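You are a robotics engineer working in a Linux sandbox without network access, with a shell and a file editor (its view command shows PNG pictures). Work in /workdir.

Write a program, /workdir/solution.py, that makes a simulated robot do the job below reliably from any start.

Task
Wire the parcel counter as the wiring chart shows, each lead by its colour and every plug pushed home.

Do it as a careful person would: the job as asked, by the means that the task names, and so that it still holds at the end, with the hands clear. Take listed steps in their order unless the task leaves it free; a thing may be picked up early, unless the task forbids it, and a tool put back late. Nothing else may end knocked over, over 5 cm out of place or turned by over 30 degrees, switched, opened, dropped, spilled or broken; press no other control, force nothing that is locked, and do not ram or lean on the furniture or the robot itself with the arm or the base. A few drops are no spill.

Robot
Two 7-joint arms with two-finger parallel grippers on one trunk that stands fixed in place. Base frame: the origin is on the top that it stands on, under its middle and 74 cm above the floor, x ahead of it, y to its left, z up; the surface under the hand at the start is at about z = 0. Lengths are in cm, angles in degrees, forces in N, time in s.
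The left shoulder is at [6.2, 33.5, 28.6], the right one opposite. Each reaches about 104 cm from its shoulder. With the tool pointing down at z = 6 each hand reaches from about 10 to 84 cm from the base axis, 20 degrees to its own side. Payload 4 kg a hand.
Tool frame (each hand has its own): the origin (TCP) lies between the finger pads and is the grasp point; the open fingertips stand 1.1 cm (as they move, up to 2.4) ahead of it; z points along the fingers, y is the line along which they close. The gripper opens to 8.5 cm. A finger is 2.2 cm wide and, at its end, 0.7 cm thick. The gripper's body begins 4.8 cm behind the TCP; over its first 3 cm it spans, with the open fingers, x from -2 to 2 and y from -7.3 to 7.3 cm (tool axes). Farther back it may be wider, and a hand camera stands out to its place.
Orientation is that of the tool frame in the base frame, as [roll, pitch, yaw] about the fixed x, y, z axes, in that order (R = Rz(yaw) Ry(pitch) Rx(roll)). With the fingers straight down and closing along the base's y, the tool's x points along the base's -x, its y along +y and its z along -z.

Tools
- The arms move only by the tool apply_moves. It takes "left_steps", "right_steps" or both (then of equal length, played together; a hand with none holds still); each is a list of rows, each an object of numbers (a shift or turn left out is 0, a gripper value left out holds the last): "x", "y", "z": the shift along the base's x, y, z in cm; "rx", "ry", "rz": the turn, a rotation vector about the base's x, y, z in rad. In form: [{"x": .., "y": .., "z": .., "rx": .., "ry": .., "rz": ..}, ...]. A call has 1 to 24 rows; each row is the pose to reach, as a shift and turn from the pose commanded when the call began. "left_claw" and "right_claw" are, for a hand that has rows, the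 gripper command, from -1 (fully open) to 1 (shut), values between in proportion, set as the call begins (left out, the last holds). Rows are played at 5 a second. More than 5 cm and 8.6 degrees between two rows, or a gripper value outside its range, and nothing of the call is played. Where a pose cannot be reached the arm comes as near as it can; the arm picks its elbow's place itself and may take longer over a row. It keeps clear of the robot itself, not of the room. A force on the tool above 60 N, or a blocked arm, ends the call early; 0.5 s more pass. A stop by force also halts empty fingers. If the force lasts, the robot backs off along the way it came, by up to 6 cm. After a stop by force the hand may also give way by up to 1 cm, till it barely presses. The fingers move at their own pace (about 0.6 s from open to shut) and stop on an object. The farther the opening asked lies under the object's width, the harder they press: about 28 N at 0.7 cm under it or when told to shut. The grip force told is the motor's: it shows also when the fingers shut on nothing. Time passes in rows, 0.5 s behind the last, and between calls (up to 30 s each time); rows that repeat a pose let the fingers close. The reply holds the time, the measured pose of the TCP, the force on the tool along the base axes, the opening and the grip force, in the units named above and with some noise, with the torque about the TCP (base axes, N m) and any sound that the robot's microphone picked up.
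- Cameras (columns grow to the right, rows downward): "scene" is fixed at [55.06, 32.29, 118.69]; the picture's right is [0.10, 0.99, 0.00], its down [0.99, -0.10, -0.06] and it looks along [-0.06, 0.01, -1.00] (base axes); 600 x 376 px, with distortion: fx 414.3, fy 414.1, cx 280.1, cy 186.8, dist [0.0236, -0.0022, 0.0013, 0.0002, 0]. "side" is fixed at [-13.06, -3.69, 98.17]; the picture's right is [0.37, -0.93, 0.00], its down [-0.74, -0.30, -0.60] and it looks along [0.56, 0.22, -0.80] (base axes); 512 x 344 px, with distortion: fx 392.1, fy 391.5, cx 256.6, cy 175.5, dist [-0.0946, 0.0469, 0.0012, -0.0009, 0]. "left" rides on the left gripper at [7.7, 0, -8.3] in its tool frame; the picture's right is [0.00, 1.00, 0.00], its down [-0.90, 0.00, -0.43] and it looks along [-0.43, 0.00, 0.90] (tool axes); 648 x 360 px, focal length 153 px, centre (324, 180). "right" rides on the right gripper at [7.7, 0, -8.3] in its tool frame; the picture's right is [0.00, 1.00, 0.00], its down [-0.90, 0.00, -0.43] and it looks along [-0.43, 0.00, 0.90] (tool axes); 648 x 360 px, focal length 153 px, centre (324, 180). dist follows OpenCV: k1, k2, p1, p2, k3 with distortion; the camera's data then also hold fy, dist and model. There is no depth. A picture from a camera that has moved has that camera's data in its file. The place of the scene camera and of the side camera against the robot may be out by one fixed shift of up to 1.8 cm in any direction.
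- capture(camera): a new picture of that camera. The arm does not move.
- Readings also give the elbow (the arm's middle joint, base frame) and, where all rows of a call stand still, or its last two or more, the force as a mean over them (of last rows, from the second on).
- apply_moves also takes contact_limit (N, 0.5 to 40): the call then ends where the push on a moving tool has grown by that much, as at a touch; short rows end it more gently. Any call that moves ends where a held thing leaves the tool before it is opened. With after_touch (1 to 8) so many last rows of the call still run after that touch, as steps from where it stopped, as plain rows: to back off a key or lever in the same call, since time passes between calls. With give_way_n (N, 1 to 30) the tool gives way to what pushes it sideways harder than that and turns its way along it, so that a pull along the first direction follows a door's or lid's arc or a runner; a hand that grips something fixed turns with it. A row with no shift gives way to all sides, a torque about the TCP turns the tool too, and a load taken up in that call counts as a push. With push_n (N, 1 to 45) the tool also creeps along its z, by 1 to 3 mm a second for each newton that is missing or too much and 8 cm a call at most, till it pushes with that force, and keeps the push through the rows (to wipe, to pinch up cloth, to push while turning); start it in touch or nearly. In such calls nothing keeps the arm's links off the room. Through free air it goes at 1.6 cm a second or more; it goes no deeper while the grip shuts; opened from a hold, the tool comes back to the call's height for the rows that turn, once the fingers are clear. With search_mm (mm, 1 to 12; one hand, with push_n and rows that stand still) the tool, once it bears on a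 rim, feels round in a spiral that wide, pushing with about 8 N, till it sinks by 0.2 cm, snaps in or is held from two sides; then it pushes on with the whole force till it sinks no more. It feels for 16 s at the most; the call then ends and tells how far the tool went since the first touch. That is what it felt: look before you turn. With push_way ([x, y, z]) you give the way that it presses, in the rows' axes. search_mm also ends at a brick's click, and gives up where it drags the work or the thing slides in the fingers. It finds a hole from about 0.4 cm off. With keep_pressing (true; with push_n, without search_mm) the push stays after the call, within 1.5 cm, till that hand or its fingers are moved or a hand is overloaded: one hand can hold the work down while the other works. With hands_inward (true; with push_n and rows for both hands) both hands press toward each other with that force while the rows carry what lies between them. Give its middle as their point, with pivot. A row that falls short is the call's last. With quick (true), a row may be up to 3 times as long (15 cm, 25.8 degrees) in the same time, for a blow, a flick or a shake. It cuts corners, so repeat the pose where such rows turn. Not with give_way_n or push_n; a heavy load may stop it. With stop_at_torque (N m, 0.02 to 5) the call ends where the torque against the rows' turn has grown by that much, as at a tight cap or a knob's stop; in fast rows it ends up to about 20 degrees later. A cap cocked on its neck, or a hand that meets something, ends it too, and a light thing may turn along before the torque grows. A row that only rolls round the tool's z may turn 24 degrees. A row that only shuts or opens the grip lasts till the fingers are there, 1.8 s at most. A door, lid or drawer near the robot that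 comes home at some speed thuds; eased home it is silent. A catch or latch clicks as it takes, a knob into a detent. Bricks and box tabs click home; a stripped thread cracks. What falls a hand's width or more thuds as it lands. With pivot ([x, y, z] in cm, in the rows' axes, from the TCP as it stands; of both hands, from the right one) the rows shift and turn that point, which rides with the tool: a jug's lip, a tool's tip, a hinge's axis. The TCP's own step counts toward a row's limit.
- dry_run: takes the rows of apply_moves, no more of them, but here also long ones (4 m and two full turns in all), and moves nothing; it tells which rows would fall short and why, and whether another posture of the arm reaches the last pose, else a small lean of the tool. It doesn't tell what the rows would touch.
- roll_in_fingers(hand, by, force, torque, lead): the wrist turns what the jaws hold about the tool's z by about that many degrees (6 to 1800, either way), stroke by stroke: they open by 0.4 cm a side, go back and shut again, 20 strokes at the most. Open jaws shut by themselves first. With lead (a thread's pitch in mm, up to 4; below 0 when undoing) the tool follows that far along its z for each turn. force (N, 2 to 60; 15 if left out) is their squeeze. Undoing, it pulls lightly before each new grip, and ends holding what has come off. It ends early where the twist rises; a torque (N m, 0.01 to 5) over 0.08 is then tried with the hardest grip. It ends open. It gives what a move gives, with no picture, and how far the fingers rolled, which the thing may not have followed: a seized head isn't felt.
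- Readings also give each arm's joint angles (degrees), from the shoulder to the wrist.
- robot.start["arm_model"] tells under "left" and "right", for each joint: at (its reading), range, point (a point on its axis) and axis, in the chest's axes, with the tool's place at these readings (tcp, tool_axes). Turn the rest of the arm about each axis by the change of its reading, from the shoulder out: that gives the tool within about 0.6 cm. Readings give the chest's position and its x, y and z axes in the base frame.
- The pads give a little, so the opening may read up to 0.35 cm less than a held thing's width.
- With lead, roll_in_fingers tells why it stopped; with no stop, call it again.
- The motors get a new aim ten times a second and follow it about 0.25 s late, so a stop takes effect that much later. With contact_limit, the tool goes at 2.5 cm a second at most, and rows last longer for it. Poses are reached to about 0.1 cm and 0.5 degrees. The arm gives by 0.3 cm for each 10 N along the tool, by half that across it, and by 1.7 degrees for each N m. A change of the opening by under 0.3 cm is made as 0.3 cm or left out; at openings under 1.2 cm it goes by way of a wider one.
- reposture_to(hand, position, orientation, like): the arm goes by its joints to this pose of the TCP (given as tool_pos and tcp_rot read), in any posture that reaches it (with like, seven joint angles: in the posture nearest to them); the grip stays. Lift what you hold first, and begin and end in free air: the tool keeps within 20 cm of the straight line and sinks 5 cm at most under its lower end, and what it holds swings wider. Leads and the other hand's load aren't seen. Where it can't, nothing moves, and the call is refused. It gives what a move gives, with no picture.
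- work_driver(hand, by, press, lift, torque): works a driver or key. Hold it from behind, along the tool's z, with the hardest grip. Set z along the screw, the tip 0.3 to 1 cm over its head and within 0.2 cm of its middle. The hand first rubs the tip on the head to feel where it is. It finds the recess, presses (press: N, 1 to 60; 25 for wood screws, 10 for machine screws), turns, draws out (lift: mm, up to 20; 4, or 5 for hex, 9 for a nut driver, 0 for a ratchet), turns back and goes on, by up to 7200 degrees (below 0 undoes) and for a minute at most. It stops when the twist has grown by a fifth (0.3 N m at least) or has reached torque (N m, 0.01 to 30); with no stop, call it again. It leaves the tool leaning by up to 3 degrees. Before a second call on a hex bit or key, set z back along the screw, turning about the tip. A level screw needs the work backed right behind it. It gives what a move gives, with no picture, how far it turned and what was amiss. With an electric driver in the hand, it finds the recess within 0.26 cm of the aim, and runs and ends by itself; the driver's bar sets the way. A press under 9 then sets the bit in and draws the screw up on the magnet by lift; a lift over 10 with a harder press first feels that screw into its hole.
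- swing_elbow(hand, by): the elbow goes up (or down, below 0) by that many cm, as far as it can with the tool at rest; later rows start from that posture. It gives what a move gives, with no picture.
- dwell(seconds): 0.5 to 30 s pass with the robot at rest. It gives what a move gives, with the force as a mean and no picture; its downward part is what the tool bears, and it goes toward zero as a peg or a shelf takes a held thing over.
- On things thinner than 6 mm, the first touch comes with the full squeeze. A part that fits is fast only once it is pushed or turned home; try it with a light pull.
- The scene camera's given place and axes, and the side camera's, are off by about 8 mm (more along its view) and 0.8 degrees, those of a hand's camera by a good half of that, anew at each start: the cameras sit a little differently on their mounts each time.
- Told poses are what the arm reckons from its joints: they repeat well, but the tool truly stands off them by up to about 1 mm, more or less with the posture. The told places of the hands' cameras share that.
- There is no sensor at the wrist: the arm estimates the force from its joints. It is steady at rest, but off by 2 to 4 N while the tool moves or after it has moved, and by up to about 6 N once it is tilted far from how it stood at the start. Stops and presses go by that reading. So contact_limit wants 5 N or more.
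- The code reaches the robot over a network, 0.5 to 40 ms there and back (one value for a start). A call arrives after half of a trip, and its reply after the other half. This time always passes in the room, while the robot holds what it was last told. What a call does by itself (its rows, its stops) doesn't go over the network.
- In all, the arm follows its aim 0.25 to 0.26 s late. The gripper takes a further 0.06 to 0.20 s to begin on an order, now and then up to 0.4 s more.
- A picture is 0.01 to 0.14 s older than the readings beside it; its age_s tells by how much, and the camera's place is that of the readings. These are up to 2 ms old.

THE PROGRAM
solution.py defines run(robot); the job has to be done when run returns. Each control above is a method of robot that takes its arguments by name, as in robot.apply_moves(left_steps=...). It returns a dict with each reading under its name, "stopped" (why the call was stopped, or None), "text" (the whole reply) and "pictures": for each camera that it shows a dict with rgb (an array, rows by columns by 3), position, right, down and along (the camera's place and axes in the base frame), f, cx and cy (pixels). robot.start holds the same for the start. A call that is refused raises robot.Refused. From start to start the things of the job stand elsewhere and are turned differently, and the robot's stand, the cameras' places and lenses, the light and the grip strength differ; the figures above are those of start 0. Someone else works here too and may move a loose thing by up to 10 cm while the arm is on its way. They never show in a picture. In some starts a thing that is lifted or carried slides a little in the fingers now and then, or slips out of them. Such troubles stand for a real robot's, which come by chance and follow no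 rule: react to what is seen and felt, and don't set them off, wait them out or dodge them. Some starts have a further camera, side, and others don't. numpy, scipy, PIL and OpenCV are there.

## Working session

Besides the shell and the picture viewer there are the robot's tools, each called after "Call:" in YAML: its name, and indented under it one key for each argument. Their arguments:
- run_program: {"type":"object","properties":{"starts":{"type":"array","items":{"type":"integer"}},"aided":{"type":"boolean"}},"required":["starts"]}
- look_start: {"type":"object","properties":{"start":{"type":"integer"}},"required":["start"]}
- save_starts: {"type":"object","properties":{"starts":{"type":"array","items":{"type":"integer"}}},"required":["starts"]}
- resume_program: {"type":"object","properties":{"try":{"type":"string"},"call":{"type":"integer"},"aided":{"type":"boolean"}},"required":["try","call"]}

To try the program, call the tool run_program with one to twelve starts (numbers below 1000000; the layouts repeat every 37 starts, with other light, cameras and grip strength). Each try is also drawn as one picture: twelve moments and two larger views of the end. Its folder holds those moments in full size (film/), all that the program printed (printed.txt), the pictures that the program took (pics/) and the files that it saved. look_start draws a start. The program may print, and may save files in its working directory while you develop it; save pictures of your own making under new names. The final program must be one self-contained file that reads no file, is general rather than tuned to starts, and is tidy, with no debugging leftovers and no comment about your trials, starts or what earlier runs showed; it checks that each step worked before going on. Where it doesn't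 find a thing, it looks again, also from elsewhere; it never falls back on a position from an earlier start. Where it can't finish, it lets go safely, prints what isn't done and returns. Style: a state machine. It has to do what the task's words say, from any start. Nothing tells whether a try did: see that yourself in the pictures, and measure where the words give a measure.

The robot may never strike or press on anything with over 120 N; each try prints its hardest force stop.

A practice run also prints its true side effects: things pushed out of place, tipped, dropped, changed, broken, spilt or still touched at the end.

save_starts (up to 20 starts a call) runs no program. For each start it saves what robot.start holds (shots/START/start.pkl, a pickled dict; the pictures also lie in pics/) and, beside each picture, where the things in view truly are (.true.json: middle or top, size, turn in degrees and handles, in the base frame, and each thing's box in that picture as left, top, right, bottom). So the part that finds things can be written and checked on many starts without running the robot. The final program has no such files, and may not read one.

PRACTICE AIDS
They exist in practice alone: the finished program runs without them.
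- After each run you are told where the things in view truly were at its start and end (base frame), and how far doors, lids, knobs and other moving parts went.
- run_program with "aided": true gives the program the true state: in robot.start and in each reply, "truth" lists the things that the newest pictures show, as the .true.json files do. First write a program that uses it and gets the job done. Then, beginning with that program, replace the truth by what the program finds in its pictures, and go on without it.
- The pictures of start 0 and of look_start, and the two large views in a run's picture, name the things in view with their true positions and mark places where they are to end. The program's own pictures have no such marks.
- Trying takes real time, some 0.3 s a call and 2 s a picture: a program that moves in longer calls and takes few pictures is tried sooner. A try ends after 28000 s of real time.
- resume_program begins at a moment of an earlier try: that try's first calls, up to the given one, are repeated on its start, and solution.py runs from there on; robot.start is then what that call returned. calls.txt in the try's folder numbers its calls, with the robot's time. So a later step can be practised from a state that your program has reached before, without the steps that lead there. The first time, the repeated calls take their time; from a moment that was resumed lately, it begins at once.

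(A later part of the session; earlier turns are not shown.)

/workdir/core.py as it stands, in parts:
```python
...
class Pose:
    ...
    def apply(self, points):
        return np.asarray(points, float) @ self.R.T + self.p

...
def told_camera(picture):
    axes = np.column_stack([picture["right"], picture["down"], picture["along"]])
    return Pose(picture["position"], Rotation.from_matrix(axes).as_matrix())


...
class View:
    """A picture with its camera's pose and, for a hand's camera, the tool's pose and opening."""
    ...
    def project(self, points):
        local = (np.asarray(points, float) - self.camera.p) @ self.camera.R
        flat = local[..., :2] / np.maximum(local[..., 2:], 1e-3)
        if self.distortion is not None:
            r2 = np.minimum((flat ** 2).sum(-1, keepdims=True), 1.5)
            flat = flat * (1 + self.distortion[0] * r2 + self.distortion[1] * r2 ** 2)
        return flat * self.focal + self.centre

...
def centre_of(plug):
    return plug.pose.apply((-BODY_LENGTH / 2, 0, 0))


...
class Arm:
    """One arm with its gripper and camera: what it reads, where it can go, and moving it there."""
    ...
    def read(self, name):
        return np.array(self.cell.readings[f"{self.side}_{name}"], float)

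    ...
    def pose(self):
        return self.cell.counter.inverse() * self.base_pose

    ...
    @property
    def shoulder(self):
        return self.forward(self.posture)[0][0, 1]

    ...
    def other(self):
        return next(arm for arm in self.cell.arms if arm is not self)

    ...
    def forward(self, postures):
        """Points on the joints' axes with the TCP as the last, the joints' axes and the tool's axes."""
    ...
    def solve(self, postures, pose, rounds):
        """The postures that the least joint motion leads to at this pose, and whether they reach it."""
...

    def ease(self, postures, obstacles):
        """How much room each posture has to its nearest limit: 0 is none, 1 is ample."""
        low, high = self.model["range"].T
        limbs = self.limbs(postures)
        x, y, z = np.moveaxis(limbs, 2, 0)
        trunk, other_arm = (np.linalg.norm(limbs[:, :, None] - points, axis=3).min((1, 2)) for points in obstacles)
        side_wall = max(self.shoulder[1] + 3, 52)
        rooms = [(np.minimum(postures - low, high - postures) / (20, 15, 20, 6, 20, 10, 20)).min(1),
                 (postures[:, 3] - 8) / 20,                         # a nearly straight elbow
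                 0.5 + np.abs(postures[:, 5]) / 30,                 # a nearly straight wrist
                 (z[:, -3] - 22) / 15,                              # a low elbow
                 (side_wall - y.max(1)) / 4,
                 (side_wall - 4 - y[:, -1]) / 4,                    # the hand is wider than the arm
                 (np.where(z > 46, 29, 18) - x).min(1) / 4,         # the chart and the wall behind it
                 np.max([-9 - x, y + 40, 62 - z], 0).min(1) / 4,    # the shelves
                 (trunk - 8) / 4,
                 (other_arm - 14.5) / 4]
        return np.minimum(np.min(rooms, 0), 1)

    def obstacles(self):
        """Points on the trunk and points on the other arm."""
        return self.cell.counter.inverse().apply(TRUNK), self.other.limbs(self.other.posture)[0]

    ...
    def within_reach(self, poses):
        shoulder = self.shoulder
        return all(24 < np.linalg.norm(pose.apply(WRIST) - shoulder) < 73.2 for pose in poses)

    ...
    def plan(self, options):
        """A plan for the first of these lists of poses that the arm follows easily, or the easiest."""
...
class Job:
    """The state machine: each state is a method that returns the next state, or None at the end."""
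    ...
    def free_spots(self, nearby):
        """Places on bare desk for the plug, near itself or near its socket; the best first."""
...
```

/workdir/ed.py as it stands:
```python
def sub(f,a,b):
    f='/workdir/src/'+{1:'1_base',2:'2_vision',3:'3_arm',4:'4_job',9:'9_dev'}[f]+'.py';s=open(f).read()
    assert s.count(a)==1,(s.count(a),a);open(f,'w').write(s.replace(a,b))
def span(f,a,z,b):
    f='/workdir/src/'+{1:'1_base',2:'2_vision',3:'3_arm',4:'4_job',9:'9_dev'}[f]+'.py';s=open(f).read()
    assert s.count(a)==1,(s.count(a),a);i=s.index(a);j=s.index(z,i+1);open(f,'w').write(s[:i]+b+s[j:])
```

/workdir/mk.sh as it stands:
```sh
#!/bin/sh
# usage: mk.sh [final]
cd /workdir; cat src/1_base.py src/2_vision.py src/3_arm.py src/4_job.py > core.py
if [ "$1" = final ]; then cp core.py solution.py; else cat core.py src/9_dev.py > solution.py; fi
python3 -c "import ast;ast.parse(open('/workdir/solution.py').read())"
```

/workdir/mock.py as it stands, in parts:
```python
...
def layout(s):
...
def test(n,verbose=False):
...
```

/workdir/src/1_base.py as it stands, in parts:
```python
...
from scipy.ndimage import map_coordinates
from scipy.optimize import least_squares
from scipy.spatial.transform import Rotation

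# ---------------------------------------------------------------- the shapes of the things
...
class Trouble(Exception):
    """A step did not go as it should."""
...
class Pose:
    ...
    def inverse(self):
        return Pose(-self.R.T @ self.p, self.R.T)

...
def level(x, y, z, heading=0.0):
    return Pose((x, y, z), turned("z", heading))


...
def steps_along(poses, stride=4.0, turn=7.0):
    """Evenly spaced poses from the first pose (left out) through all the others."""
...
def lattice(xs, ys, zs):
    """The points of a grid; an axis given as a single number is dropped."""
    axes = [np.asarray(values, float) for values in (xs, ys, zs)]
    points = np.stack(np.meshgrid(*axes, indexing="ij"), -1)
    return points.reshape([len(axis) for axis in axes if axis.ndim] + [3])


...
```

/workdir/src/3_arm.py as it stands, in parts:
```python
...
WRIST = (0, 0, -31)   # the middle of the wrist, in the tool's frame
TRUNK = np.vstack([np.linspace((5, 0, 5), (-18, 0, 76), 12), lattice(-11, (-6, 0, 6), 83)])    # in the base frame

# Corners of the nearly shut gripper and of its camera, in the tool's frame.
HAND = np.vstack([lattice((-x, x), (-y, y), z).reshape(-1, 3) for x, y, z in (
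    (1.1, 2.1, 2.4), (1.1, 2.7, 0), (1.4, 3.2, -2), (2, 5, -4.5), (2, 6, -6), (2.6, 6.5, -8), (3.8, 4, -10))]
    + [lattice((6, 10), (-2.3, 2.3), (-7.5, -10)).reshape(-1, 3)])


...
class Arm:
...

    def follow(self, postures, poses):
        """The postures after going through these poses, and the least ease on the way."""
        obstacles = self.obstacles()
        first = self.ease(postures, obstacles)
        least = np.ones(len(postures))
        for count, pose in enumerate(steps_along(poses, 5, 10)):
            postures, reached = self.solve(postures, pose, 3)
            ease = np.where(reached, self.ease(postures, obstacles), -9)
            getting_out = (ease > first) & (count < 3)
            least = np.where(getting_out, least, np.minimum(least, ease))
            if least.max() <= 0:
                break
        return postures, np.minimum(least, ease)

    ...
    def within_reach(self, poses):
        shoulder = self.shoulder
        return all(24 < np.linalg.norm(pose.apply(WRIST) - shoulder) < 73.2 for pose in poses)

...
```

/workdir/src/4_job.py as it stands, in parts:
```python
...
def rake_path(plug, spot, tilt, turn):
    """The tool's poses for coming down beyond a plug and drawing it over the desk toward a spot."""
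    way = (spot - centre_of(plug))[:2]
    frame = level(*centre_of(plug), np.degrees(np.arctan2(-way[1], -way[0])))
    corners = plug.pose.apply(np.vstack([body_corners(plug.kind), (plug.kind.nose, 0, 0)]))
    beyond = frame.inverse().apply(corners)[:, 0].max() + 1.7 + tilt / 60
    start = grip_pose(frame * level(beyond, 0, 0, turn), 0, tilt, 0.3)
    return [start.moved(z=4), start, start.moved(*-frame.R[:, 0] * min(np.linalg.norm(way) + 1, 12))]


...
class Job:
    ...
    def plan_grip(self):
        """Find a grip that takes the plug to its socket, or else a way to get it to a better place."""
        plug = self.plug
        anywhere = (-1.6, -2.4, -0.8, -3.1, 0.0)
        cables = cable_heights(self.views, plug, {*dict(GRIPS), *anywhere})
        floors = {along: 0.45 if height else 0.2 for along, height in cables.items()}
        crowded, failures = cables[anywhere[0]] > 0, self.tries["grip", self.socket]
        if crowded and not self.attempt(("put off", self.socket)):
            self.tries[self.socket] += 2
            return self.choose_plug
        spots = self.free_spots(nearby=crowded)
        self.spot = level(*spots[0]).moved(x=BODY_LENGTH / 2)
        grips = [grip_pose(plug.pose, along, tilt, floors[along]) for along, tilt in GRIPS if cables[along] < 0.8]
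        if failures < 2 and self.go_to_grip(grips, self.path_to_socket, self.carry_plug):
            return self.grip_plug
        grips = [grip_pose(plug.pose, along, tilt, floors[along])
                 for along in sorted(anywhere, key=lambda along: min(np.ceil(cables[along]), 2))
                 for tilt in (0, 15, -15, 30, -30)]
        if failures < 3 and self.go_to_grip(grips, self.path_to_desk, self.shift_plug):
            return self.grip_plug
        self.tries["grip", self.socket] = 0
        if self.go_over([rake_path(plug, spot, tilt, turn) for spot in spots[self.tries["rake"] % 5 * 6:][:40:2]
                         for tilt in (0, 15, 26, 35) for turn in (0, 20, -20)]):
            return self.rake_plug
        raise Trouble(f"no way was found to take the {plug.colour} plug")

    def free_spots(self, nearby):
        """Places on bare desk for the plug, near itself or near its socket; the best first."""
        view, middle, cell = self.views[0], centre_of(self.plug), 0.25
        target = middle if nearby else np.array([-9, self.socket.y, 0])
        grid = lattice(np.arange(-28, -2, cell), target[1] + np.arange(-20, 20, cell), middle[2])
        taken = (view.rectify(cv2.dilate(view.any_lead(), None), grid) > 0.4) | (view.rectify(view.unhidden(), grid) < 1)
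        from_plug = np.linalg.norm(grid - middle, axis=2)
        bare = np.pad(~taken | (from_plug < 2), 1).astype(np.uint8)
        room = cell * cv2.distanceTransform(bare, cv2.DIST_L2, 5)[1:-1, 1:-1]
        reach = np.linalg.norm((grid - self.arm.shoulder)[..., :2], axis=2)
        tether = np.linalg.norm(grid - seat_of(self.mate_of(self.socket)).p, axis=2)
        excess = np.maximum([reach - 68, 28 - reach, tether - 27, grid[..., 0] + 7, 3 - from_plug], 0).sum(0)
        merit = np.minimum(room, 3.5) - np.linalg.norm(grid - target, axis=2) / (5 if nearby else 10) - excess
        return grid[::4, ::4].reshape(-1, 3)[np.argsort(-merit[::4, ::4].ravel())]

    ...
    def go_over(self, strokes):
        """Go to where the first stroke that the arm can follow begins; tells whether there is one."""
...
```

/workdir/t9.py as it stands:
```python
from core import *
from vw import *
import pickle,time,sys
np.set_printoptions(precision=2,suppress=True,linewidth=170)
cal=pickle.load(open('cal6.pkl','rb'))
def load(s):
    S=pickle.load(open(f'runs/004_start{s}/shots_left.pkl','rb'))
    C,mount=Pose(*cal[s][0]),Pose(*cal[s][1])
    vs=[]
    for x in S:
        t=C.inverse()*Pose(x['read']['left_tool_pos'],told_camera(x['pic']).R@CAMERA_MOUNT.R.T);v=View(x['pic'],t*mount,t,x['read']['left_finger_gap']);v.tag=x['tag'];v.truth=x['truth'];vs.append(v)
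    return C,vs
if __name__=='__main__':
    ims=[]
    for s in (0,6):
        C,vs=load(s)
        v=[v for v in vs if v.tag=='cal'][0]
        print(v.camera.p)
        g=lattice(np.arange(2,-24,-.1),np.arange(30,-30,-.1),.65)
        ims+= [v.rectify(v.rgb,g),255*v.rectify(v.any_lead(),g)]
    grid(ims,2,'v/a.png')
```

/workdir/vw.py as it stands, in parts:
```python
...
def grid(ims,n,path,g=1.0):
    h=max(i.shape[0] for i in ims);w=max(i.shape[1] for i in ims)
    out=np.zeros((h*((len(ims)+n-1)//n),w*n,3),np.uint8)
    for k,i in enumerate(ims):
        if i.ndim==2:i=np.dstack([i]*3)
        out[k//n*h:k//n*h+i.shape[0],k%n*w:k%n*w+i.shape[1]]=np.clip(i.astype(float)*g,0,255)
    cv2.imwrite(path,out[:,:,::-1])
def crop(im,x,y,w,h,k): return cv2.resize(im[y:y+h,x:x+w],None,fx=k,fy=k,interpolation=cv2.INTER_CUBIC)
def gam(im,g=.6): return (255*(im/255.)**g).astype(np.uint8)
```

```bash
cd /workdir && cat > t17.py <<'EOF'
import mock,core,sys
from core import *
np.set_printoptions(precision=2,suppress=True,linewidth=190)
src=open('core.py').read()
import inspect,textwrap
code=textwrap.dedent(inspect.getsource(Arm.ease)).replace('def ease','def rooms').replace('return np.minimum(np.min(rooms, 0), 1)','return np.array(rooms).T')
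exec(code,vars(core));Arm.rooms=core.rooms
old=Job.go_over
cnt=[0]
def go(self,strokes):
    r=old(self,strokes)
    if not r and cnt[0]<int(sys.argv[2]):
        cnt[0]+=1
        a=self.arm;print('FAIL',self.socket.name,self.plug.pose.p,round(self.plug.pose.heading),len(strokes),'other',a.other.forward(a.other.posture)[0][0,[1,3,5,7]].tolist(),'shoulder',a.shoulder)
        for s in strokes[:9]:
            print(' clear',all(map(hand_is_clear,s)),'reach',a.within_reach(s))
            for p in (s[1],s[-1]):
                q,ok=a.solve(np.random.default_rng(0).uniform(*a.model['range'].T,(400,7)),p,30);q=(q+180)%360-180;q=q[ok]
                R=a.rooms(q,a.obstacles());b=R.min(1).argmax();print('   ',p.p,R[b],q[b].round())
    return r
Job.go_over=go
mock.test(int(sys.argv[1]))
EOF
python3 t17.py 18 1 | cut -c1-260
```

```text
FAIL modem LAN [-14.21 -33.01   0.7 ] -25 9 other [[5.472430844644119, -60.20392240244834, 28.56], [-2.074082242983213, -36.300698303463, 62.3656494768305], [28.511808155978834, -38.260678328443824, 55.35031651716439], [28.554376354471295, -38.25966202254781, 
 clear True reach True
    [-15.92 -32.21   2.74] [-0.08  6.58  0.54  2.83 17.32 20.05  8.48  3.27 -0.49  2.13] [ -98.  -31. -177.  140.  -25.    1. -164.]
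    [ -1.89 -34.     5.04] [ 3.33  5.26  2.32  2.1  15.02 20.5   4.97  4.74  2.12  1.13] [  38.   54.  -62.  113. -108.  -55.  -93.]
 clear True reach False
    [-16.21 -32.08   2.82] [-0.18  6.9   2.81  1.65 15.49 20.02  6.51  5.59 -0.49  3.77] [ 41.  65. -76. 146. 102.  69.  60.]
    [ -2.21 -34.     5.12] [ 3.31  5.63  2.29  2.17 15.42 20.5   5.05  4.54  1.99  1.8 ] [  40.   53.  -61.  121.  -95.  -54. -109.]
 clear True reach True
    [-16.05 -32.15   2.68] [ 1.64  6.36  1.2   2.7  16.6  20.04  8.51  3.71 -0.48  1.79] [  60.   37.  -31.  135. -113.  -21.  -81.]
    [ -2.04 -34.     4.98] [ 3.19  5.09  2.49  1.94 14.64 20.5   5.01  4.93  2.08  0.92] [  35.   58.  -66.  110. -111.  -60.  -89.]
 clear True reach True
    [-15.75 -32.29   2.61] [ 1.72  6.15  1.16  2.73 16.74 20.07  8.44  3.43 -0.48  1.53] [  66.   35.  -22.  131. -141.  -20.  -52.]
    [ -1.7  -34.     4.91] [ 3.45  4.86  3.04  1.38 13.83 20.5   4.92  5.68  2.17  0.76] [  32.   71.  -80.  105. -106.  -76.  -89.]
 clear True reach True
    [-16.29 -32.04   2.61] [ 1.68  6.2   1.12  2.75 16.77 20.01  8.57  3.4  -0.47  1.58] [  67.   35.  -20.  132. -141.  -19.  -51.]
    [ -2.3  -34.     4.91] [ 3.4   4.92  2.98  1.44 13.88 20.5   5.07  5.56  2.02  0.79] [  32.   70.  -79.  106. -107.  -75.  -89.]
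 clear True reach False
    [-16.52 -31.93   2.85] [-1.55  7.32  3.47  0.71 18.95 19.98  8.63  7.44 -0.48  6.  ] [-46. -84. -80. 154.  78. -89.  91.]
    [ -2.56 -34.     5.15] [ 2.93  5.97  2.33  2.24 16.2  20.5   5.14  4.37  1.27  2.22] [ 45.  51. -57. 127.  98.  55.  54.]
 clear True reach True
    [-15.98 -32.18   2.68] [ 1.62  5.97  1.41  2.66 16.63 20.04  8.01  3.56 -0.48  1.43] [  61.   38.  -29.  127. -143.  -27.  -49.]
    [ -1.96 -34.     4.98] [ 1.1   4.81  1.92  2.52 16.73 20.5   4.45  3.55  2.1   0.69] [-129.  -43.  153.  104.   24.   43.  134.]
 clear True reach False
    [-16.86 -31.77   2.84] [-2.64  7.64  3.44  0.81 18.94 19.94  8.72  7.24 -0.46  6.44] [-48. -81. -87. 161.  66. -88. 101.]
    [ -2.93 -34.     5.14] [ 1.13  6.25  0.89  2.64 17.83 20.5   5.23  3.81  0.73  2.71] [ -76.  -38. -152.  133.  -11.  -12.  151.]
 clear True reach False
    [-17.13 -31.65   2.8 ] [-3.74  7.97  4.06  0.18 18.95 19.91  8.78  8.54 -0.44  6.83] [ -52.  -94.  -78.  167.   65. -107.  102.]
    [ -3.22 -34.     5.1 ] [ 0.77  6.47  1.28  2.57 17.91 20.5   5.31  4.16  0.41  2.97] [ -75.  -40. -156.  137.  -24.  -23.  160.]
18 [44. 14.] -45 {'dry': 323, 'move': 148, 'rep': 18, 'pic': 98} t289 cpu54 L:calibr o0 e1.00* | sv6 | L:choose o0 e1.00* | plan_grip: no way was found to take the orange plug | L:go_ove8 o2 e0.81 | plan_grip: no way was found to take the orange plug | plan_gr
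```

View /workdir/shots/18/pics/000_scene.png

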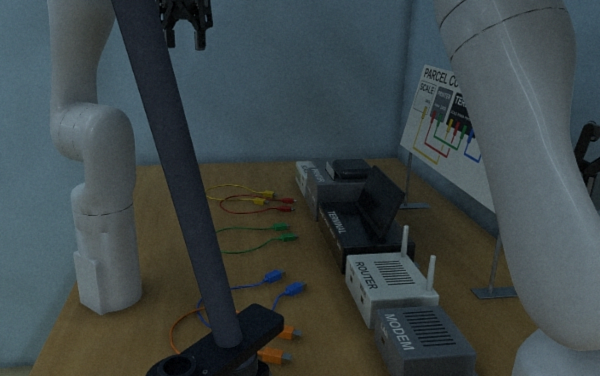

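```bash
cd /workdir && ls shots/18/pics runs | head -60; cat vw.py; cat shots/18/pics/000_scene.json; python3 - <<'EOF'
import json,glob
for g in glob.glob('shots/18/pics/*.true.json'):
    for t in json.load(open(g))['things']:
        if 'orange' in t['name'] or 'modem' in t['name']: print(g[-20:],{k:v for k,v in t.items() if k in('name','centre','yaw','size')})
EOF
```

```text
runs:
003_start0
004_start0
004_start1
004_start18
004_start23
004_start5
004_start6
005_start0
006_start0
007_start0
008_start14
008_start2
008_start23
008_start34
008_start5
009_start14

shots/18/pics:
000_left.json
000_left.png
000_left.true.json
000_right.json
000_right.png
000_right.true.json
000_scene.json
000_scene.png
000_scene.true.json
000_side.json
000_side.png
000_side.true.json
import cv2,numpy as np,pickle
def grid(ims,n,path,g=1.0):
    h=max(i.shape[0] for i in ims);w=max(i.shape[1] for i in ims)
    out=np.zeros((h*((len(ims)+n-1)//n),w*n,3),np.uint8)
    for k,i in enumerate(ims):
        if i.ndim==2:i=np.dstack([i]*3)
        out[k//n*h:k//n*h+i.shape[0],k%n*w:k%n*w+i.shape[1]]=np.clip(i.astype(float)*g,0,255)
    cv2.imwrite(path,out[:,:,::-1])
def crop(im,x,y,w,h,k): return cv2.resize(im[y:y+h,x:x+w],None,fx=k,fy=k,interpolation=cv2.INTER_CUBIC)
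def gam(im,g=.6): return (255*(im/255.)**g).astype(np.uint8)
{"position": [-35.47, -34.03, 47.19], "right": [0.6142, -0.7892, 0.0], "down": [-0.2802, -0.2181, -0.9348], "along": [0.7377, 0.5742, -0.3551], "f": 487.8, "cx": 280.1, "cy": 186.8, "fy": 487.6, "dist": [0.0236, -0.0022, 0.0013, 0.0002, 0], "model": "radial", "age_s": 0.051}s/000_side.true.json {'name': 'orange lead', 'centre': [9.2, 12.4, 0.4]}
s/000_side.true.json {'name': 'orange plug', 'centre': [15.6, 3.4, 0.7], 'size': [1.6, 1.4, 4.9], 'yaw': -160.0}
s/000_side.true.json {'name': 'orange plug', 'centre': [10.4, 1.5, 0.7], 'size': [1.6, 1.4, 4.9], 'yaw': -160.0}
/000_scene.true.json {'name': 'orange lead', 'centre': [9.2, 12.4, 0.4]}
/000_scene.true.json {'name': 'orange plug', 'centre': [15.6, 3.4, 0.7], 'size': [1.6, 1.4, 4.9], 'yaw': -160.0}
/000_scene.true.json {'name': 'orange plug', 'centre': [10.4, 1.5, 0.7], 'size': [1.6, 1.4, 4.9], 'yaw': -160.0}
/000_right.true.json {'name': 'orange lead', 'centre': [9.2, 12.4, 0.4]}
/000_right.true.json {'name': 'orange plug', 'centre': [15.6, 3.4, 0.7], 'size': [1.6, 1.4, 4.9], 'yaw': -160.0}
/000_right.true.json {'name': 'orange plug', 'centre': [10.4, 1.5, 0.7], 'size': [1.6, 1.4, 4.9], 'yaw': -160.0}
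s/000_left.true.json {'name': 'orange lead', 'centre': [9.2, 12.4, 0.4]}
s/000_left.true.json {'name': 'orange plug', 'centre': [15.6, 3.4, 0.7], 'size': [1.6, 1.4, 4.9], 'yaw': -160.0}
s/000_left.true.json {'name': 'orange plug', 'centre': [10.4, 1.5, 0.7], 'size': [1.6, 1.4, 4.9], 'yaw': -160.0}
```

```bash
cd /workdir && rm -f v/a.png; python3 - <<'EOF'
from core import *
from vw import *
d=pickle.load(open('shots/18/start.pkl','rb'))
ims=[]
for c in ('side','scene','left','right'):
    p=d['pictures'][c];v=View(p,told_camera(p));print(c,p['position'])
    im=gam(p['rgb']).copy();k=4
    x,y=v.project(np.array([8,1,2.])).astype(int);x=int(np.clip(x-100,0,im.shape[1]-200));y=int(np.clip(y-70,0,im.shape[0]-140))
    im=crop(im,x,y,200,140,k)
    for q in [(0,0,0),(5,0,0),(10,0,0),(0,0,5),(5,0,5),(10,0,5),(10.4,1.5,.7),(15.6,3.4,.7)]:
        u=((v.project(np.array(q,float))-(x,y)+.5)*k).astype(int);cv2.circle(im,tuple(map(int,u)),3,(255,0,0) if q[2]==0 else (0,255,0) if q[2]==5 else (255,255,255),-1)
    ims.append(im)
grid(ims,2,'v/a.png')
EOF
```

```text
side [-31.74  14.55  83.25]
scene [-35.47 -34.03  47.19]
left [30.53 47.76 47.85]
right [ 29.72 -33.59  32.77]
```

View /workdir/v/a.png

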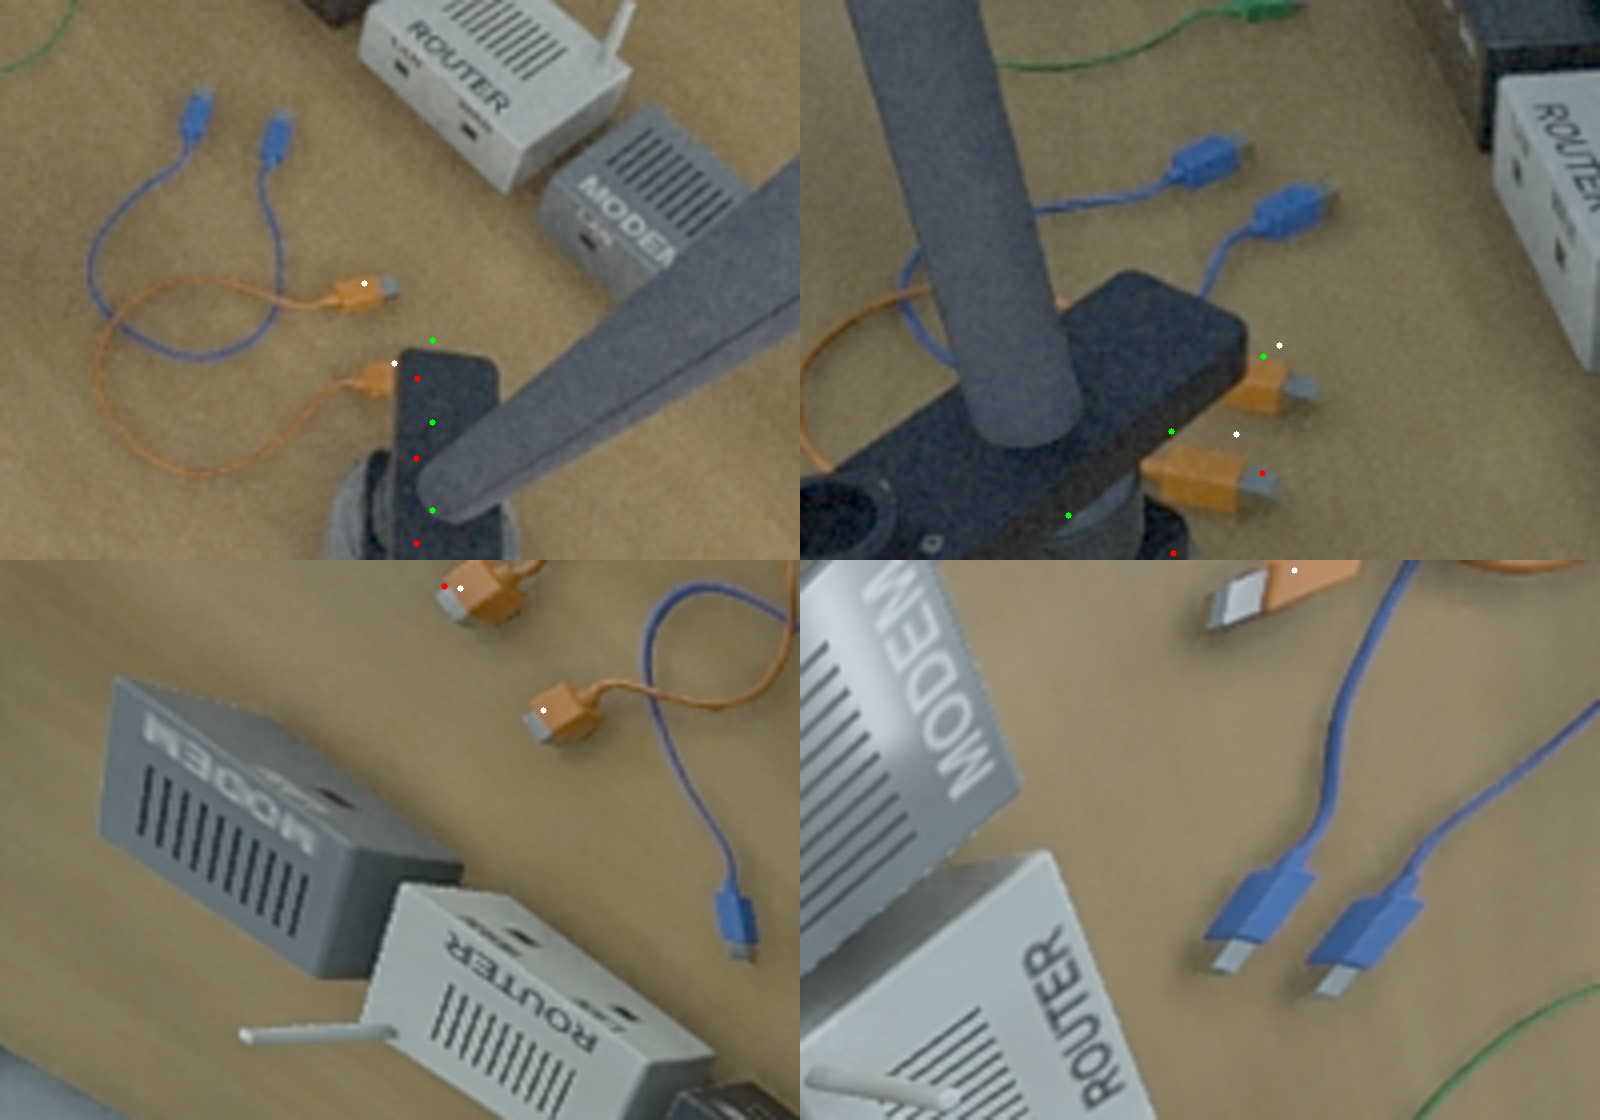

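```bash
cd /workdir && python3 - <<'EOF'
from core import *
import pickle
np.set_printoptions(precision=2,suppress=True)
d=pickle.load(open('shots/18/start.pkl','rb'))
V={};O={}
for c in ('side','scene'):
    p=d['pictures'][c];v=View(p,told_camera(p));im=p['rgb']
    x,y=v.project(np.array([8,1,2.])).astype(int);x=int(np.clip(x-100,0,im.shape[1]-200));y=int(np.clip(y-70,0,im.shape[0]-140));V[c]=v;O[c]=np.array([x,y])
def tri(a,b):
    a=(np.array(a)+(7,-10))/4-.5+O['side'];b=(np.array(b)-(800,0)+(26,-43))/4-.5+O['scene']
    r=least_squares(lambda q:np.r_[V['side'].project(q)-a,V['scene'].project(q)-b],[5,0,5]);return r.x,r.fun
print(tri((400,346),(1128,262)),tri((498,357),(1256,318)),tri((455,495),(1030,420)),tri((357,293),(1255,385)))
EOF
python3 - <<'EOF'
import sys;sys.path.insert(0,'/workdir');import os;os.chdir('/workdir')
import mock,numpy as np
for n in range(37):
    d,C,P=mock.layout(n)
    m=min(P,key=lambda p:np.linalg.norm(p[1].apply((-1.6,0,0))[:2]-(5,0)));print(n,m[1].apply((-1.6,0,0))[:2].round(),round(m[1].heading),end=' | ')
EOF
```

```text
(array([ 6.98,  2.39, 11.11]), array([ 0.44, -0.71, -0.42,  0.3 ])) (array([ 7.11, -2.83, 11.05]), array([ 0.43, -0.66, -0.38,  0.28])) (array([-0.79, -0.41, 10.79]), array([ 0.12, -0.21, -0.12,  0.08])) (array([15.66,  3.42,  0.77]), array([ 0.19, -0.29, -0.17,  0.12]))
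0 [19.  7.] -75 | 1 [21. 11.] -61 | 2 [22. 16.] -60 | 3 [25. 17.] -47 | 4 [28.  8.] -40 | 5 [31.  3.] 9 | 6 [24.  1.] -47 | 7 [22.  7.] -63 | 8 [17. 10.] -50 | 9 [33. 15.] -62 | 10 [18.  3.] -18 | 11 [25.  7.] -7 | 12 [28. 15.] -48 | 13 [22. 11.] -53 | 14 [20. -1.] -77 | 15 [33. 10.] 38 | 16 [27.  7.] -31 | 17 [24.  7.] -78 | 18 [10.  2.] -70 | 19 [22. 11.] -40 | 20 [29. 10.] -50 | 21 [16.  4.] -66 | 22 [21.  8.] -65 | 23 [31. 13.] -12 | 24 [22.  8.] -71 | 25 [23.  6.] -36 | 26 [22. 13.] -51 | 27 [27.  7.] -51 | 28 [26.  6.] -23 | 29 [24. 19.] -72 | 30 [24. 18.] -42 | 31 [26. 14.] -18 | 32 [24.  5.] -15 | 33 [23.  9.] -50 | 34 [ 25. -11.] 26 | 35 [31.  8.] -14 | 36 [34.  1.] 2 | 
```

```bash
cd /workdir && python3 - <<'EOF'
from ed import *
sub(1,"from scipy.optimize import least_squares\n","from scipy.optimize import least_squares\nfrom scipy.spatial import ConvexHull\n")
span(3,"TRUNK = np.vstack","# Corners of","""
# In the base frame: points on the trunk's post and head, and on the outside of its foot and of the bracket on that.
TRUNK = np.vstack([np.linspace((-1, 0, 11), (-18, 0, 76), 12), lattice(-11, (-6, 0, 6), 83)])
TRUNK_FOOT = np.vstack([lattice(np.linspace(-7, 7.2, 9), (-2.8, 0, 2.8), (9.2, 11.2)).reshape(-1, 3)]
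                       + [level(0, 0, 0, turn).apply([(5.4, 0, 0), (5.4, 0, 2), (4, 0, 4), (4, 0, 7)])
                          for turn in range(0, 360, 20)])

""")
sub(3,"""(2.6, 6.5, -8), (3.8, 4, -10))]
    + [lattice((6, 10), (-2.3, 2.3), (-7.5, -10)).reshape(-1, 3)])
""","""(2.6, 6.5, -8), (3.8, 4, -10), (4, 4, -18))]
    + [lattice((6, 10), (-2.3, 2.3), (-7.5, -10)).reshape(-1, 3)])
HAND_FACES = ConvexHull(HAND).equations
""")
sub(3,"""        for count, pose in enumerate(steps_along(poses, 5, 10)):
            postures, reached = self.solve(postures, pose, 3)
            ease = np.where(reached, self.ease(postures, obstacles), -9)""","""        for count, pose in enumerate(steps_along(poses, 5, 10)):
            postures, reached = self.solve(postures, pose, 3)
            ease = np.where(reached & self.clears_trunk(pose), self.ease(postures, obstacles), -9)""")
sub(3,"""    def follow(self""","""    def clears_trunk(self, pose):
        \"\"\"Whether the hand keeps off the trunk's foot at this pose.\"\"\"
        foot = (self.cell.counter * pose).inverse().apply(TRUNK_FOOT)
        return (foot @ HAND_FACES[:, :3].T + HAND_FACES[:, 3]).max(1).min() > 0.8

    def follow(self""")
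sub(3,"""< 73.2 for pose in poses)""","""< 73.2 and self.clears_trunk(pose)
                   for pose in poses)""")
sub(4,"+ 1.7 + tilt / 60","+ 1.7 + abs(tilt) / 60")
sub(4,"""        if self.go_over([rake_path(plug, spot, tilt, turn) for spot in spots[self.tries["rake"] % 5 * 6:][:40:2]
                         for tilt in (0, 15, 26, 35) for turn in (0, 20, -20)]):
            return self.rake_plug
""","""        spots = spots[self.tries["rake"] % 5 * 6:][:60:3]
        for sense, facing in ((1, 0), (-1, 180)):
            if self.go_over([rake_path(plug, spot, sense * tilt, facing + turn)
                             for spot in spots for tilt in (0, 15, 26, 35) for turn in (0, 20, -20)]):
                return self.rake_plug
""")
sub(4,"""        excess = np.maximum([reach - 68, 28 - reach, tether - 27, grid[..., 0] + 7, 3 - from_plug], 0).sum(0)
""","""        from_trunk = np.linalg.norm(self.cell.counter.apply(grid), axis=2)
        excess = np.maximum([reach - 68, 28 - reach, tether - 27, 17 - from_trunk, grid[..., 0] + 7, 3 - from_plug],
                            0).sum(0)
""")
EOF
./mk.sh; python3 mock.py 18v 21 8| cut -c1-1500
```

```text
18 [44. 14.] -45 {'dry': 84, 'move': 148, 'rep': 18, 'pic': 98} t294 cpu9 L:calibr o0 e1.00* | L:survey o1 e0.80 | L:survey o2 e1.00 | L:survey o1 e0.82 | L:survey o0 e0.77 | L:survey o0 e1.00 | L:survey o0 e1.00 | sv6 | L:read_c o0 e1.00 | L:choose o0 e1.00* | L:inspec9 o16 e1.00 | plan_grip: no way was found to take the orange plug | L:choose9 o0 e1.00 | L:inspec8 o0 e1.00 | L:go_ove8 o2 e1.00 | L:choose8 o0 e1.00 | L:inspec9 o16 e1.00 | plan_grip: no way was found to take the orange plug | L:choose9 o0 e1.00 | L:inspec7 o0 e1.00 | L:go_ove7 o0 e0.77 | L:choose7 o0 e1.00 | L:inspec9 o16 e1.00 | plan_grip: no way was found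 to take the orange plug | L:choose9 o0 e1.00 | L:inspec5 o0 e0.63 | L:go_ove5 o0 e0.93 | L:choose5 o0 e1.00 | L:inspec9 o16 e1.00 | plan_grip: no way was found to take the orange plug | L:choose9 o0 e1.00 | L:inspec6 o0 e1.00 | L:go_ove6 o3 e1.00 | L:choose6 o0 e1.00 | L:inspec9 o16 e1.00 | plan_grip: no way was found to take the orange plug | L:choose9 o0 e1.00 | L:inspec9 o16 e1.00 | plan_grip: no way was found to take the orange plug | L:choose9 o0 e1.00 | L:inspec9 o16 e1.00 | plan_grip: no way was found to take the orange plug | L:choose9 o0 e1.00 | L:inspec9 o16 e1.00 | plan_grip: no way was found to take the orange plug | L:choose9 o0 e1.00 | L:inspec9 o16 e1.00 | plan_grip: no way was found to take the orange plug | L:choose9 o0 e1.00 | L:inspec9 o16 e1.00 | plan_grip: no way was found to take the orange plug | L:choose9 o0 e1.00 | L:inspec9 o16 e1
21 [51. 21.] -44 {'dry': 65, 'move': 130, 'pic': 76, 'rep': 7} t234 cpu3 L:survey o1 e0.82* | L:survey o0 e1.00* | sv6 | L:go_ove6 o0 e1.00* | L:go_ove7 o2 e1.00 | L:go_ove8 o2 e1.00 | L:go_ove9 o2 e1.00 | Every plug is home.
8 [54. 24.] -44 {'dry': 80, 'move': 131, 'pic': 76, 'rep': 7} t242 cpu4 sv6 | L:go_ove8 o6 e0.87* | L:go_ove9 o6 e1.00 | L:go_ove4 o3 e0.64 | L:go_ove1 o0 e1.00* | L:check_8 o0 e0.99* | Every plug is home.
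```

```bash
cd /workdir && cat > t18.py <<'EOF'
import mock,core,sys
from core import *
np.set_printoptions(precision=2,suppress=True,linewidth=190)
old=Job.plan_grip
def pg(self):
    try:return old(self)
    except Trouble:
        a=self.arm;C=self.cell.counter;c=centre_of(self.plug);print(C.apply(c),C.apply(self.free_spots(False)[:60:6])[:,:2].round().tolist())
        for d in range(-90,91,30):
            spot=c+C.R.T@level(0,0,0,d).apply((8,0,0))
            for turn in range(0,360,30):
                out=[]
                for tilt in(-45,-35,-26,-15,0,15,26,35,45):
                    s=rake_path(self.plug,spot,tilt,turn)
                    if all(map(hand_is_clear,s)) and a.within_reach(s[1:]):
                        p=a.within_reach(s) and a.plan([s]);out.append((tilt,p and round(p.ease,2)))
                if out:print(d,turn,out)
        sys.exit()
Job.plan_grip=pg
mock.test(int(sys.argv[1]))
EOF
python3 t18.py 18 | sed 's/np.float64//g'
```

```text
[10.31  1.73  0.7 ] [[17.0, -4.0], [18.0, -1.0], [16.0, -5.0], [17.0, -1.0], [17.0, 4.0], [21.0, 2.0], [16.0, -3.0], [17.0, 6.0], [22.0, 3.0], [17.0, 7.0]]
-90 90 [(15, (1.0)), (26, (1.0))]
-90 120 [(26, (0.79)), (35, (1.0)), (45, (1.0))]
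-90 240 [(-35, None)]
-90 270 [(-45, (1.0)), (-35, (1.0))]
-90 300 [(-45, (1.0))]
-60 90 [(15, (0.79)), (26, (0.61)), (35, (0.81)), (45, (1.0))]
-60 270 [(-45, (0.91))]
-30 60 [(26, False), (35, None), (45, None)]
0 30 [(35, False), (45, False)]
30 0 [(45, False)]
30 330 [(26, False), (35, None), (45, None)]
60 120 [(-45, None)]
60 270 [(26, False)]
60 300 [(26, None), (35, (0.79)), (45, (0.91))]
60 330 [(35, False), (45, None)]
90 60 [(-35, None)]
90 90 [(-45, (1.0)), (-35, (1.0))]
90 120 [(-45, (1.0))]
90 270 [(15, (1.0)), (26, (1.0))]
90 300 [(26, (0.71)), (35, (1.0)), (45, (1.0))]
```

```bash
cd /workdir && python3 - <<'EOF'
from ed import *
span(4,"""        spots = spots[self.tries["rake"]""","        raise Trouble(f\"no way","""        spots = spots[self.tries["rake"] % 5 * 6:][:120:4]
        for turns in ((0, 20, -20), (90, -90, 60, -60)):
            if self.go_over([rake_path(plug, *way) for way in product(spots, (0, 15, 26, 35), turns)]):
                return self.rake_plug
""")
EOF
./mk.sh; python3 mock.py 18 | cut -c1-1500; cat t10.py
```

```text
18 [44. 14.] -45 {'dry': 82, 'move': 142, 'rep': 31, 'pic': 78} t306 cpu6 L:calibr o0 e1.00* | sv6 | L:choose o0 e1.00* | L:go_ove9 o152 e0.55* | raked | L:choose9 o0 e1.00* | L:go_ove9 o2 e0.92 | L:go_ove8 o2 e1.00 | L:choose8 o0 e1.00* | L:go_ove6 o3 e1.00 | L:choose6 o0 e1.00* | L:go_ove2 o0 e1.00* | L:check_8 o0 e1.00* | Every plug is home.
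from t9 import *
KIND=dict(yellow=DATA,red=POWER,green=DATA,blue=LAN,orange=LAN)
def true_plugs(C,truth):
    out=[]
    for t in truth:
        if t['name'].endswith(' plug'):
            col=t['name'].split()[0];k=KIND[col]
            p=level(*t['centre'],t['yaw']+90)*Pose(((3.6+k.nose)/2-k.nose,0,0))
            out.append(Plug(col,k,C.inverse()*p,1))
    return out
if __name__=='__main__':
  for s in (0,1,5,6,18,23):
    C,vs=load(s)
    T=[]
    for v in vs:
        for p in true_plugs(C,v.truth):
            if all(np.linalg.norm(p.pose.p-q.pose.p)>.5 for q in T):T.append(p)
    for tag in sys.argv[1:]:
      for v in [v for v in vs if v.tag==tag][:1 if tag=='cal' else 3]:
        out=[];t0=time.time()
        for col,kind in KIND.items():
            for p in loose_plugs(v,col,kind,[]):
                t=min([t for t in T if t.colour==col],key=lambda t:np.linalg.norm(centre_of(t)-centre_of(p)))
                out.append('%s%+.0f %.2f %.2f %.0f'%(col[0],t.pose.p[1]-v.camera.p[1],p.fit,np.linalg.norm(centre_of(t)-centre_of(p)),(p.pose.heading-t.pose.heading+180)%360-180))
        print(s,tag,' | '.join(out),'%.1f'%(time.time()-t0))
```

```bash
cd /workdir && python3 t10.py over cal plug 2>&1 | cut -c1-250
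```

```text
0 over y+31 1.00 0.17 1 | y+26 1.00 0.11 -1 | r+18 1.00 0.14 -1 | r+13 1.00 0.17 0 | g-2 0.97 0.10 -2 | g+3 0.93 0.09 2 | b-9 0.97 0.03 -2 | b-14 0.91 0.05 -2 | o-38 1.00 0.04 -2 | o-33 0.94 0.05 -5 0.6
0 cal y+31 0.95 0.20 -0 | y+26 0.94 0.13 0 | r+18 1.00 0.17 -0 | r+13 1.00 0.21 0 | g-2 1.00 0.06 -0 | g+3 0.95 0.15 0 | b-9 0.92 0.02 -1 | b-14 0.90 0.10 -0 | o-33 0.53 0.08 1 0.6
0 plug o+1 1.00 0.13 1 | o-4 0.99 0.16 -0 0.3
0 plug o-9 1.00 0.15 -1 | o-4 0.99 0.15 1 0.2
0 plug g+8 0.92 0.07 3 | g+13 0.79 0.05 5 | b+1 0.95 0.08 1 | b-4 0.95 0.09 0 0.3
1 over y+36 1.00 0.33 4 | y+41 0.97 0.31 5 | r+22 1.00 0.32 -0 | r+17 1.00 0.30 0 | b-9 0.93 0.11 -5 | b-14 0.91 0.11 -6 | o-38 0.95 0.11 1 | o-33 0.92 0.20 -0 0.6
1 cal y+36 1.00 0.23 1 | r+22 1.00 0.20 2 | r+17 1.00 0.26 2 | g+6 1.00 0.09 0 | g+9 0.93 0.15 2 | b-9 0.90 0.12 2 | b-15 0.89 0.10 2 0.5
1 plug b+21 0.93 0.07 0 | o+3 1.00 0.08 -0 | o-2 1.00 0.06 -0 0.4
1 plug b+16 0.93 0.06 0 | b+21 0.85 0.09 2 | o-8 1.00 0.04 0 | o-2 0.99 0.07 -1 0.4
1 plug b+3 0.97 0.06 -1 | b+8 0.95 0.06 1 | o-15 0.53 0.10 1 | o-21 0.51 0.16 2 0.3
5 over y-7 0.96 0.14 2 | y-1 0.93 0.14 3 | r-25 1.00 0.08 -2 | r-19 1.00 0.06 -1 | g-32 0.78 0.11 14 | g-38 0.74 0.06 19 | b-53 0.68 0.34 27 0.4
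5 cal y-7 0.98 0.11 0 | y-1 0.94 0.11 -0 | r-19 1.00 0.13 -3 | r-25 0.98 0.13 -1 | g-32 0.77 0.21 3 0.4
5 plug r+13 0.98 0.11 2 | g+0 0.93 0.07 -0 | g-5 0.92 0.09 -3 | b-20 0.83 0.10 1 0.3
5 plug y+19 0.94 0.13 0 | r+6 1.00 0.10 -0 | r+1 1.00 0.06 -0 | g-7 0.85 0.11 -2 | g-13 0.80 0.14 5 0.5
5 plug y+13 0.99 0.10 0 | y+19 0.94 0.04 -0 | r-5 1.00 0.06 -2 | r+1 1.00 0.05 -0 | g-13 0.81 0.06 4 | g-18 0.76 0.10 5 0.5
6 over y+34 1.00 0.09 1 | y+28 1.00 0.07 0 | r+18 1.00 0.10 2 | r+14 1.00 0.06 2 | g+7 1.00 0.13 2 | g+2 1.00 0.11 -0 | b-21 0.90 0.18 -3 | b-16 0.90 0.13 177 | o-32 0.91 0.25 -4 0.6
6 cal y+34 0.90 0.13 0 | y+29 0.89 0.09 1 | r+14 1.00 0.07 2 | r+18 0.96 0.05 2 | g+7 1.00 0.09 1 | g+2 0.98 0.11 1 | b-21 0.95 0.08 2 | b-16 0.93 0.03 -1 0.6
6 plug b+17 0.83 0.12 -0 | o+6 1.00 0.09 0 | o-0 1.00 0.05 0 0.3
6 plug b+11 0.86 0.12 -0 | b+16 0.86 0.05 2 | o-6 1.00 0.04 0 | o-0 0.99 0.10 -0 0.4
6 plug g+19 0.93 0.14 3 | b+1 1.00 0.08 1 | b-4 0.99 0.14 0 | o-15 0.79 0.20 179 0.4
18 over y+26 0.97 0.16 4 | y+31 0.94 0.19 3 | r+26 1.00 0.20 2 | r+20 1.00 0.16 -0 | g+11 1.00 0.09 1 | g+6 1.00 0.14 -0 | b-10 0.93 0.05 -0 | b-15 0.90 0.10 3 | o-33 0.97 0.25 -1 | o-28 0.88 0.23 -8 0.5
18 cal y+26 0.91 0.17 1 | y+31 0.82 0.18 -0 | r+20 1.00 0.10 -1 | r+26 0.98 0.08 2 | g+11 1.00 0.09 1 | g+6 0.98 0.12 1 | b-15 0.91 0.14 1 | b-10 0.90 0.13 2 | o-33 0.55 0.19 0 | o-28 0.54 0.14 2 0.7
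18 plug b+19 0.93 0.07 2 | b+15 0.92 0.06 1 | o+2 1.00 0.01 0 | o-3 1.00 0.09 -0 0.5
18 plug b+10 0.95 0.04 1 | b+14 0.93 0.05 1 | o-8 1.00 0.09 -0 | o-3 1.00 0.01 0 0.5
18 plug b+5 0.97 0.03 0 | b+10 0.96 0.02 1 | o-8 0.98 0.04 1 0.3
23 over y+40 0.97 0.22 3 | y+35 0.97 0.21 3 | r+24 1.00 0.21 -2 | r+19 1.00 0.28 2 | g+4 1.00 0.06 2 | g+10 0.97 0.08 1 | b-19 0.93 0.13 177 | b-14 0.93 0.11 -2 | o-34 0.94 0.17 -6 | o-29 0.91 0.30 -2 0.6
23 cal y+35 0.94 0.25 2 | r+24 1.00 0.18 1 | r+19 1.00 0.20 2 | g+4 1.00 0.03 0 | g+10 0.98 0.12 1 | b-19 0.92 0.05 -2 | b-14 0.90 0.07 -2 | o-29 0.75 0.23 1 | o-34 0.59 0.15 -13 0.5
23 plug o+10 1.00 0.15 1 | o+5 1.00 0.09 -0 0.3
23 plug o+0 1.00 0.07 -1 | o+5 1.00 0.14 -0 0.3
23 plug g+19 0.67 0.16 -1 | b+1 0.97 0.09 1 | b-4 0.97 0.06 0 | o-14 0.79 0.14 0 | o-18 0.76 0.13 0 0.5
```

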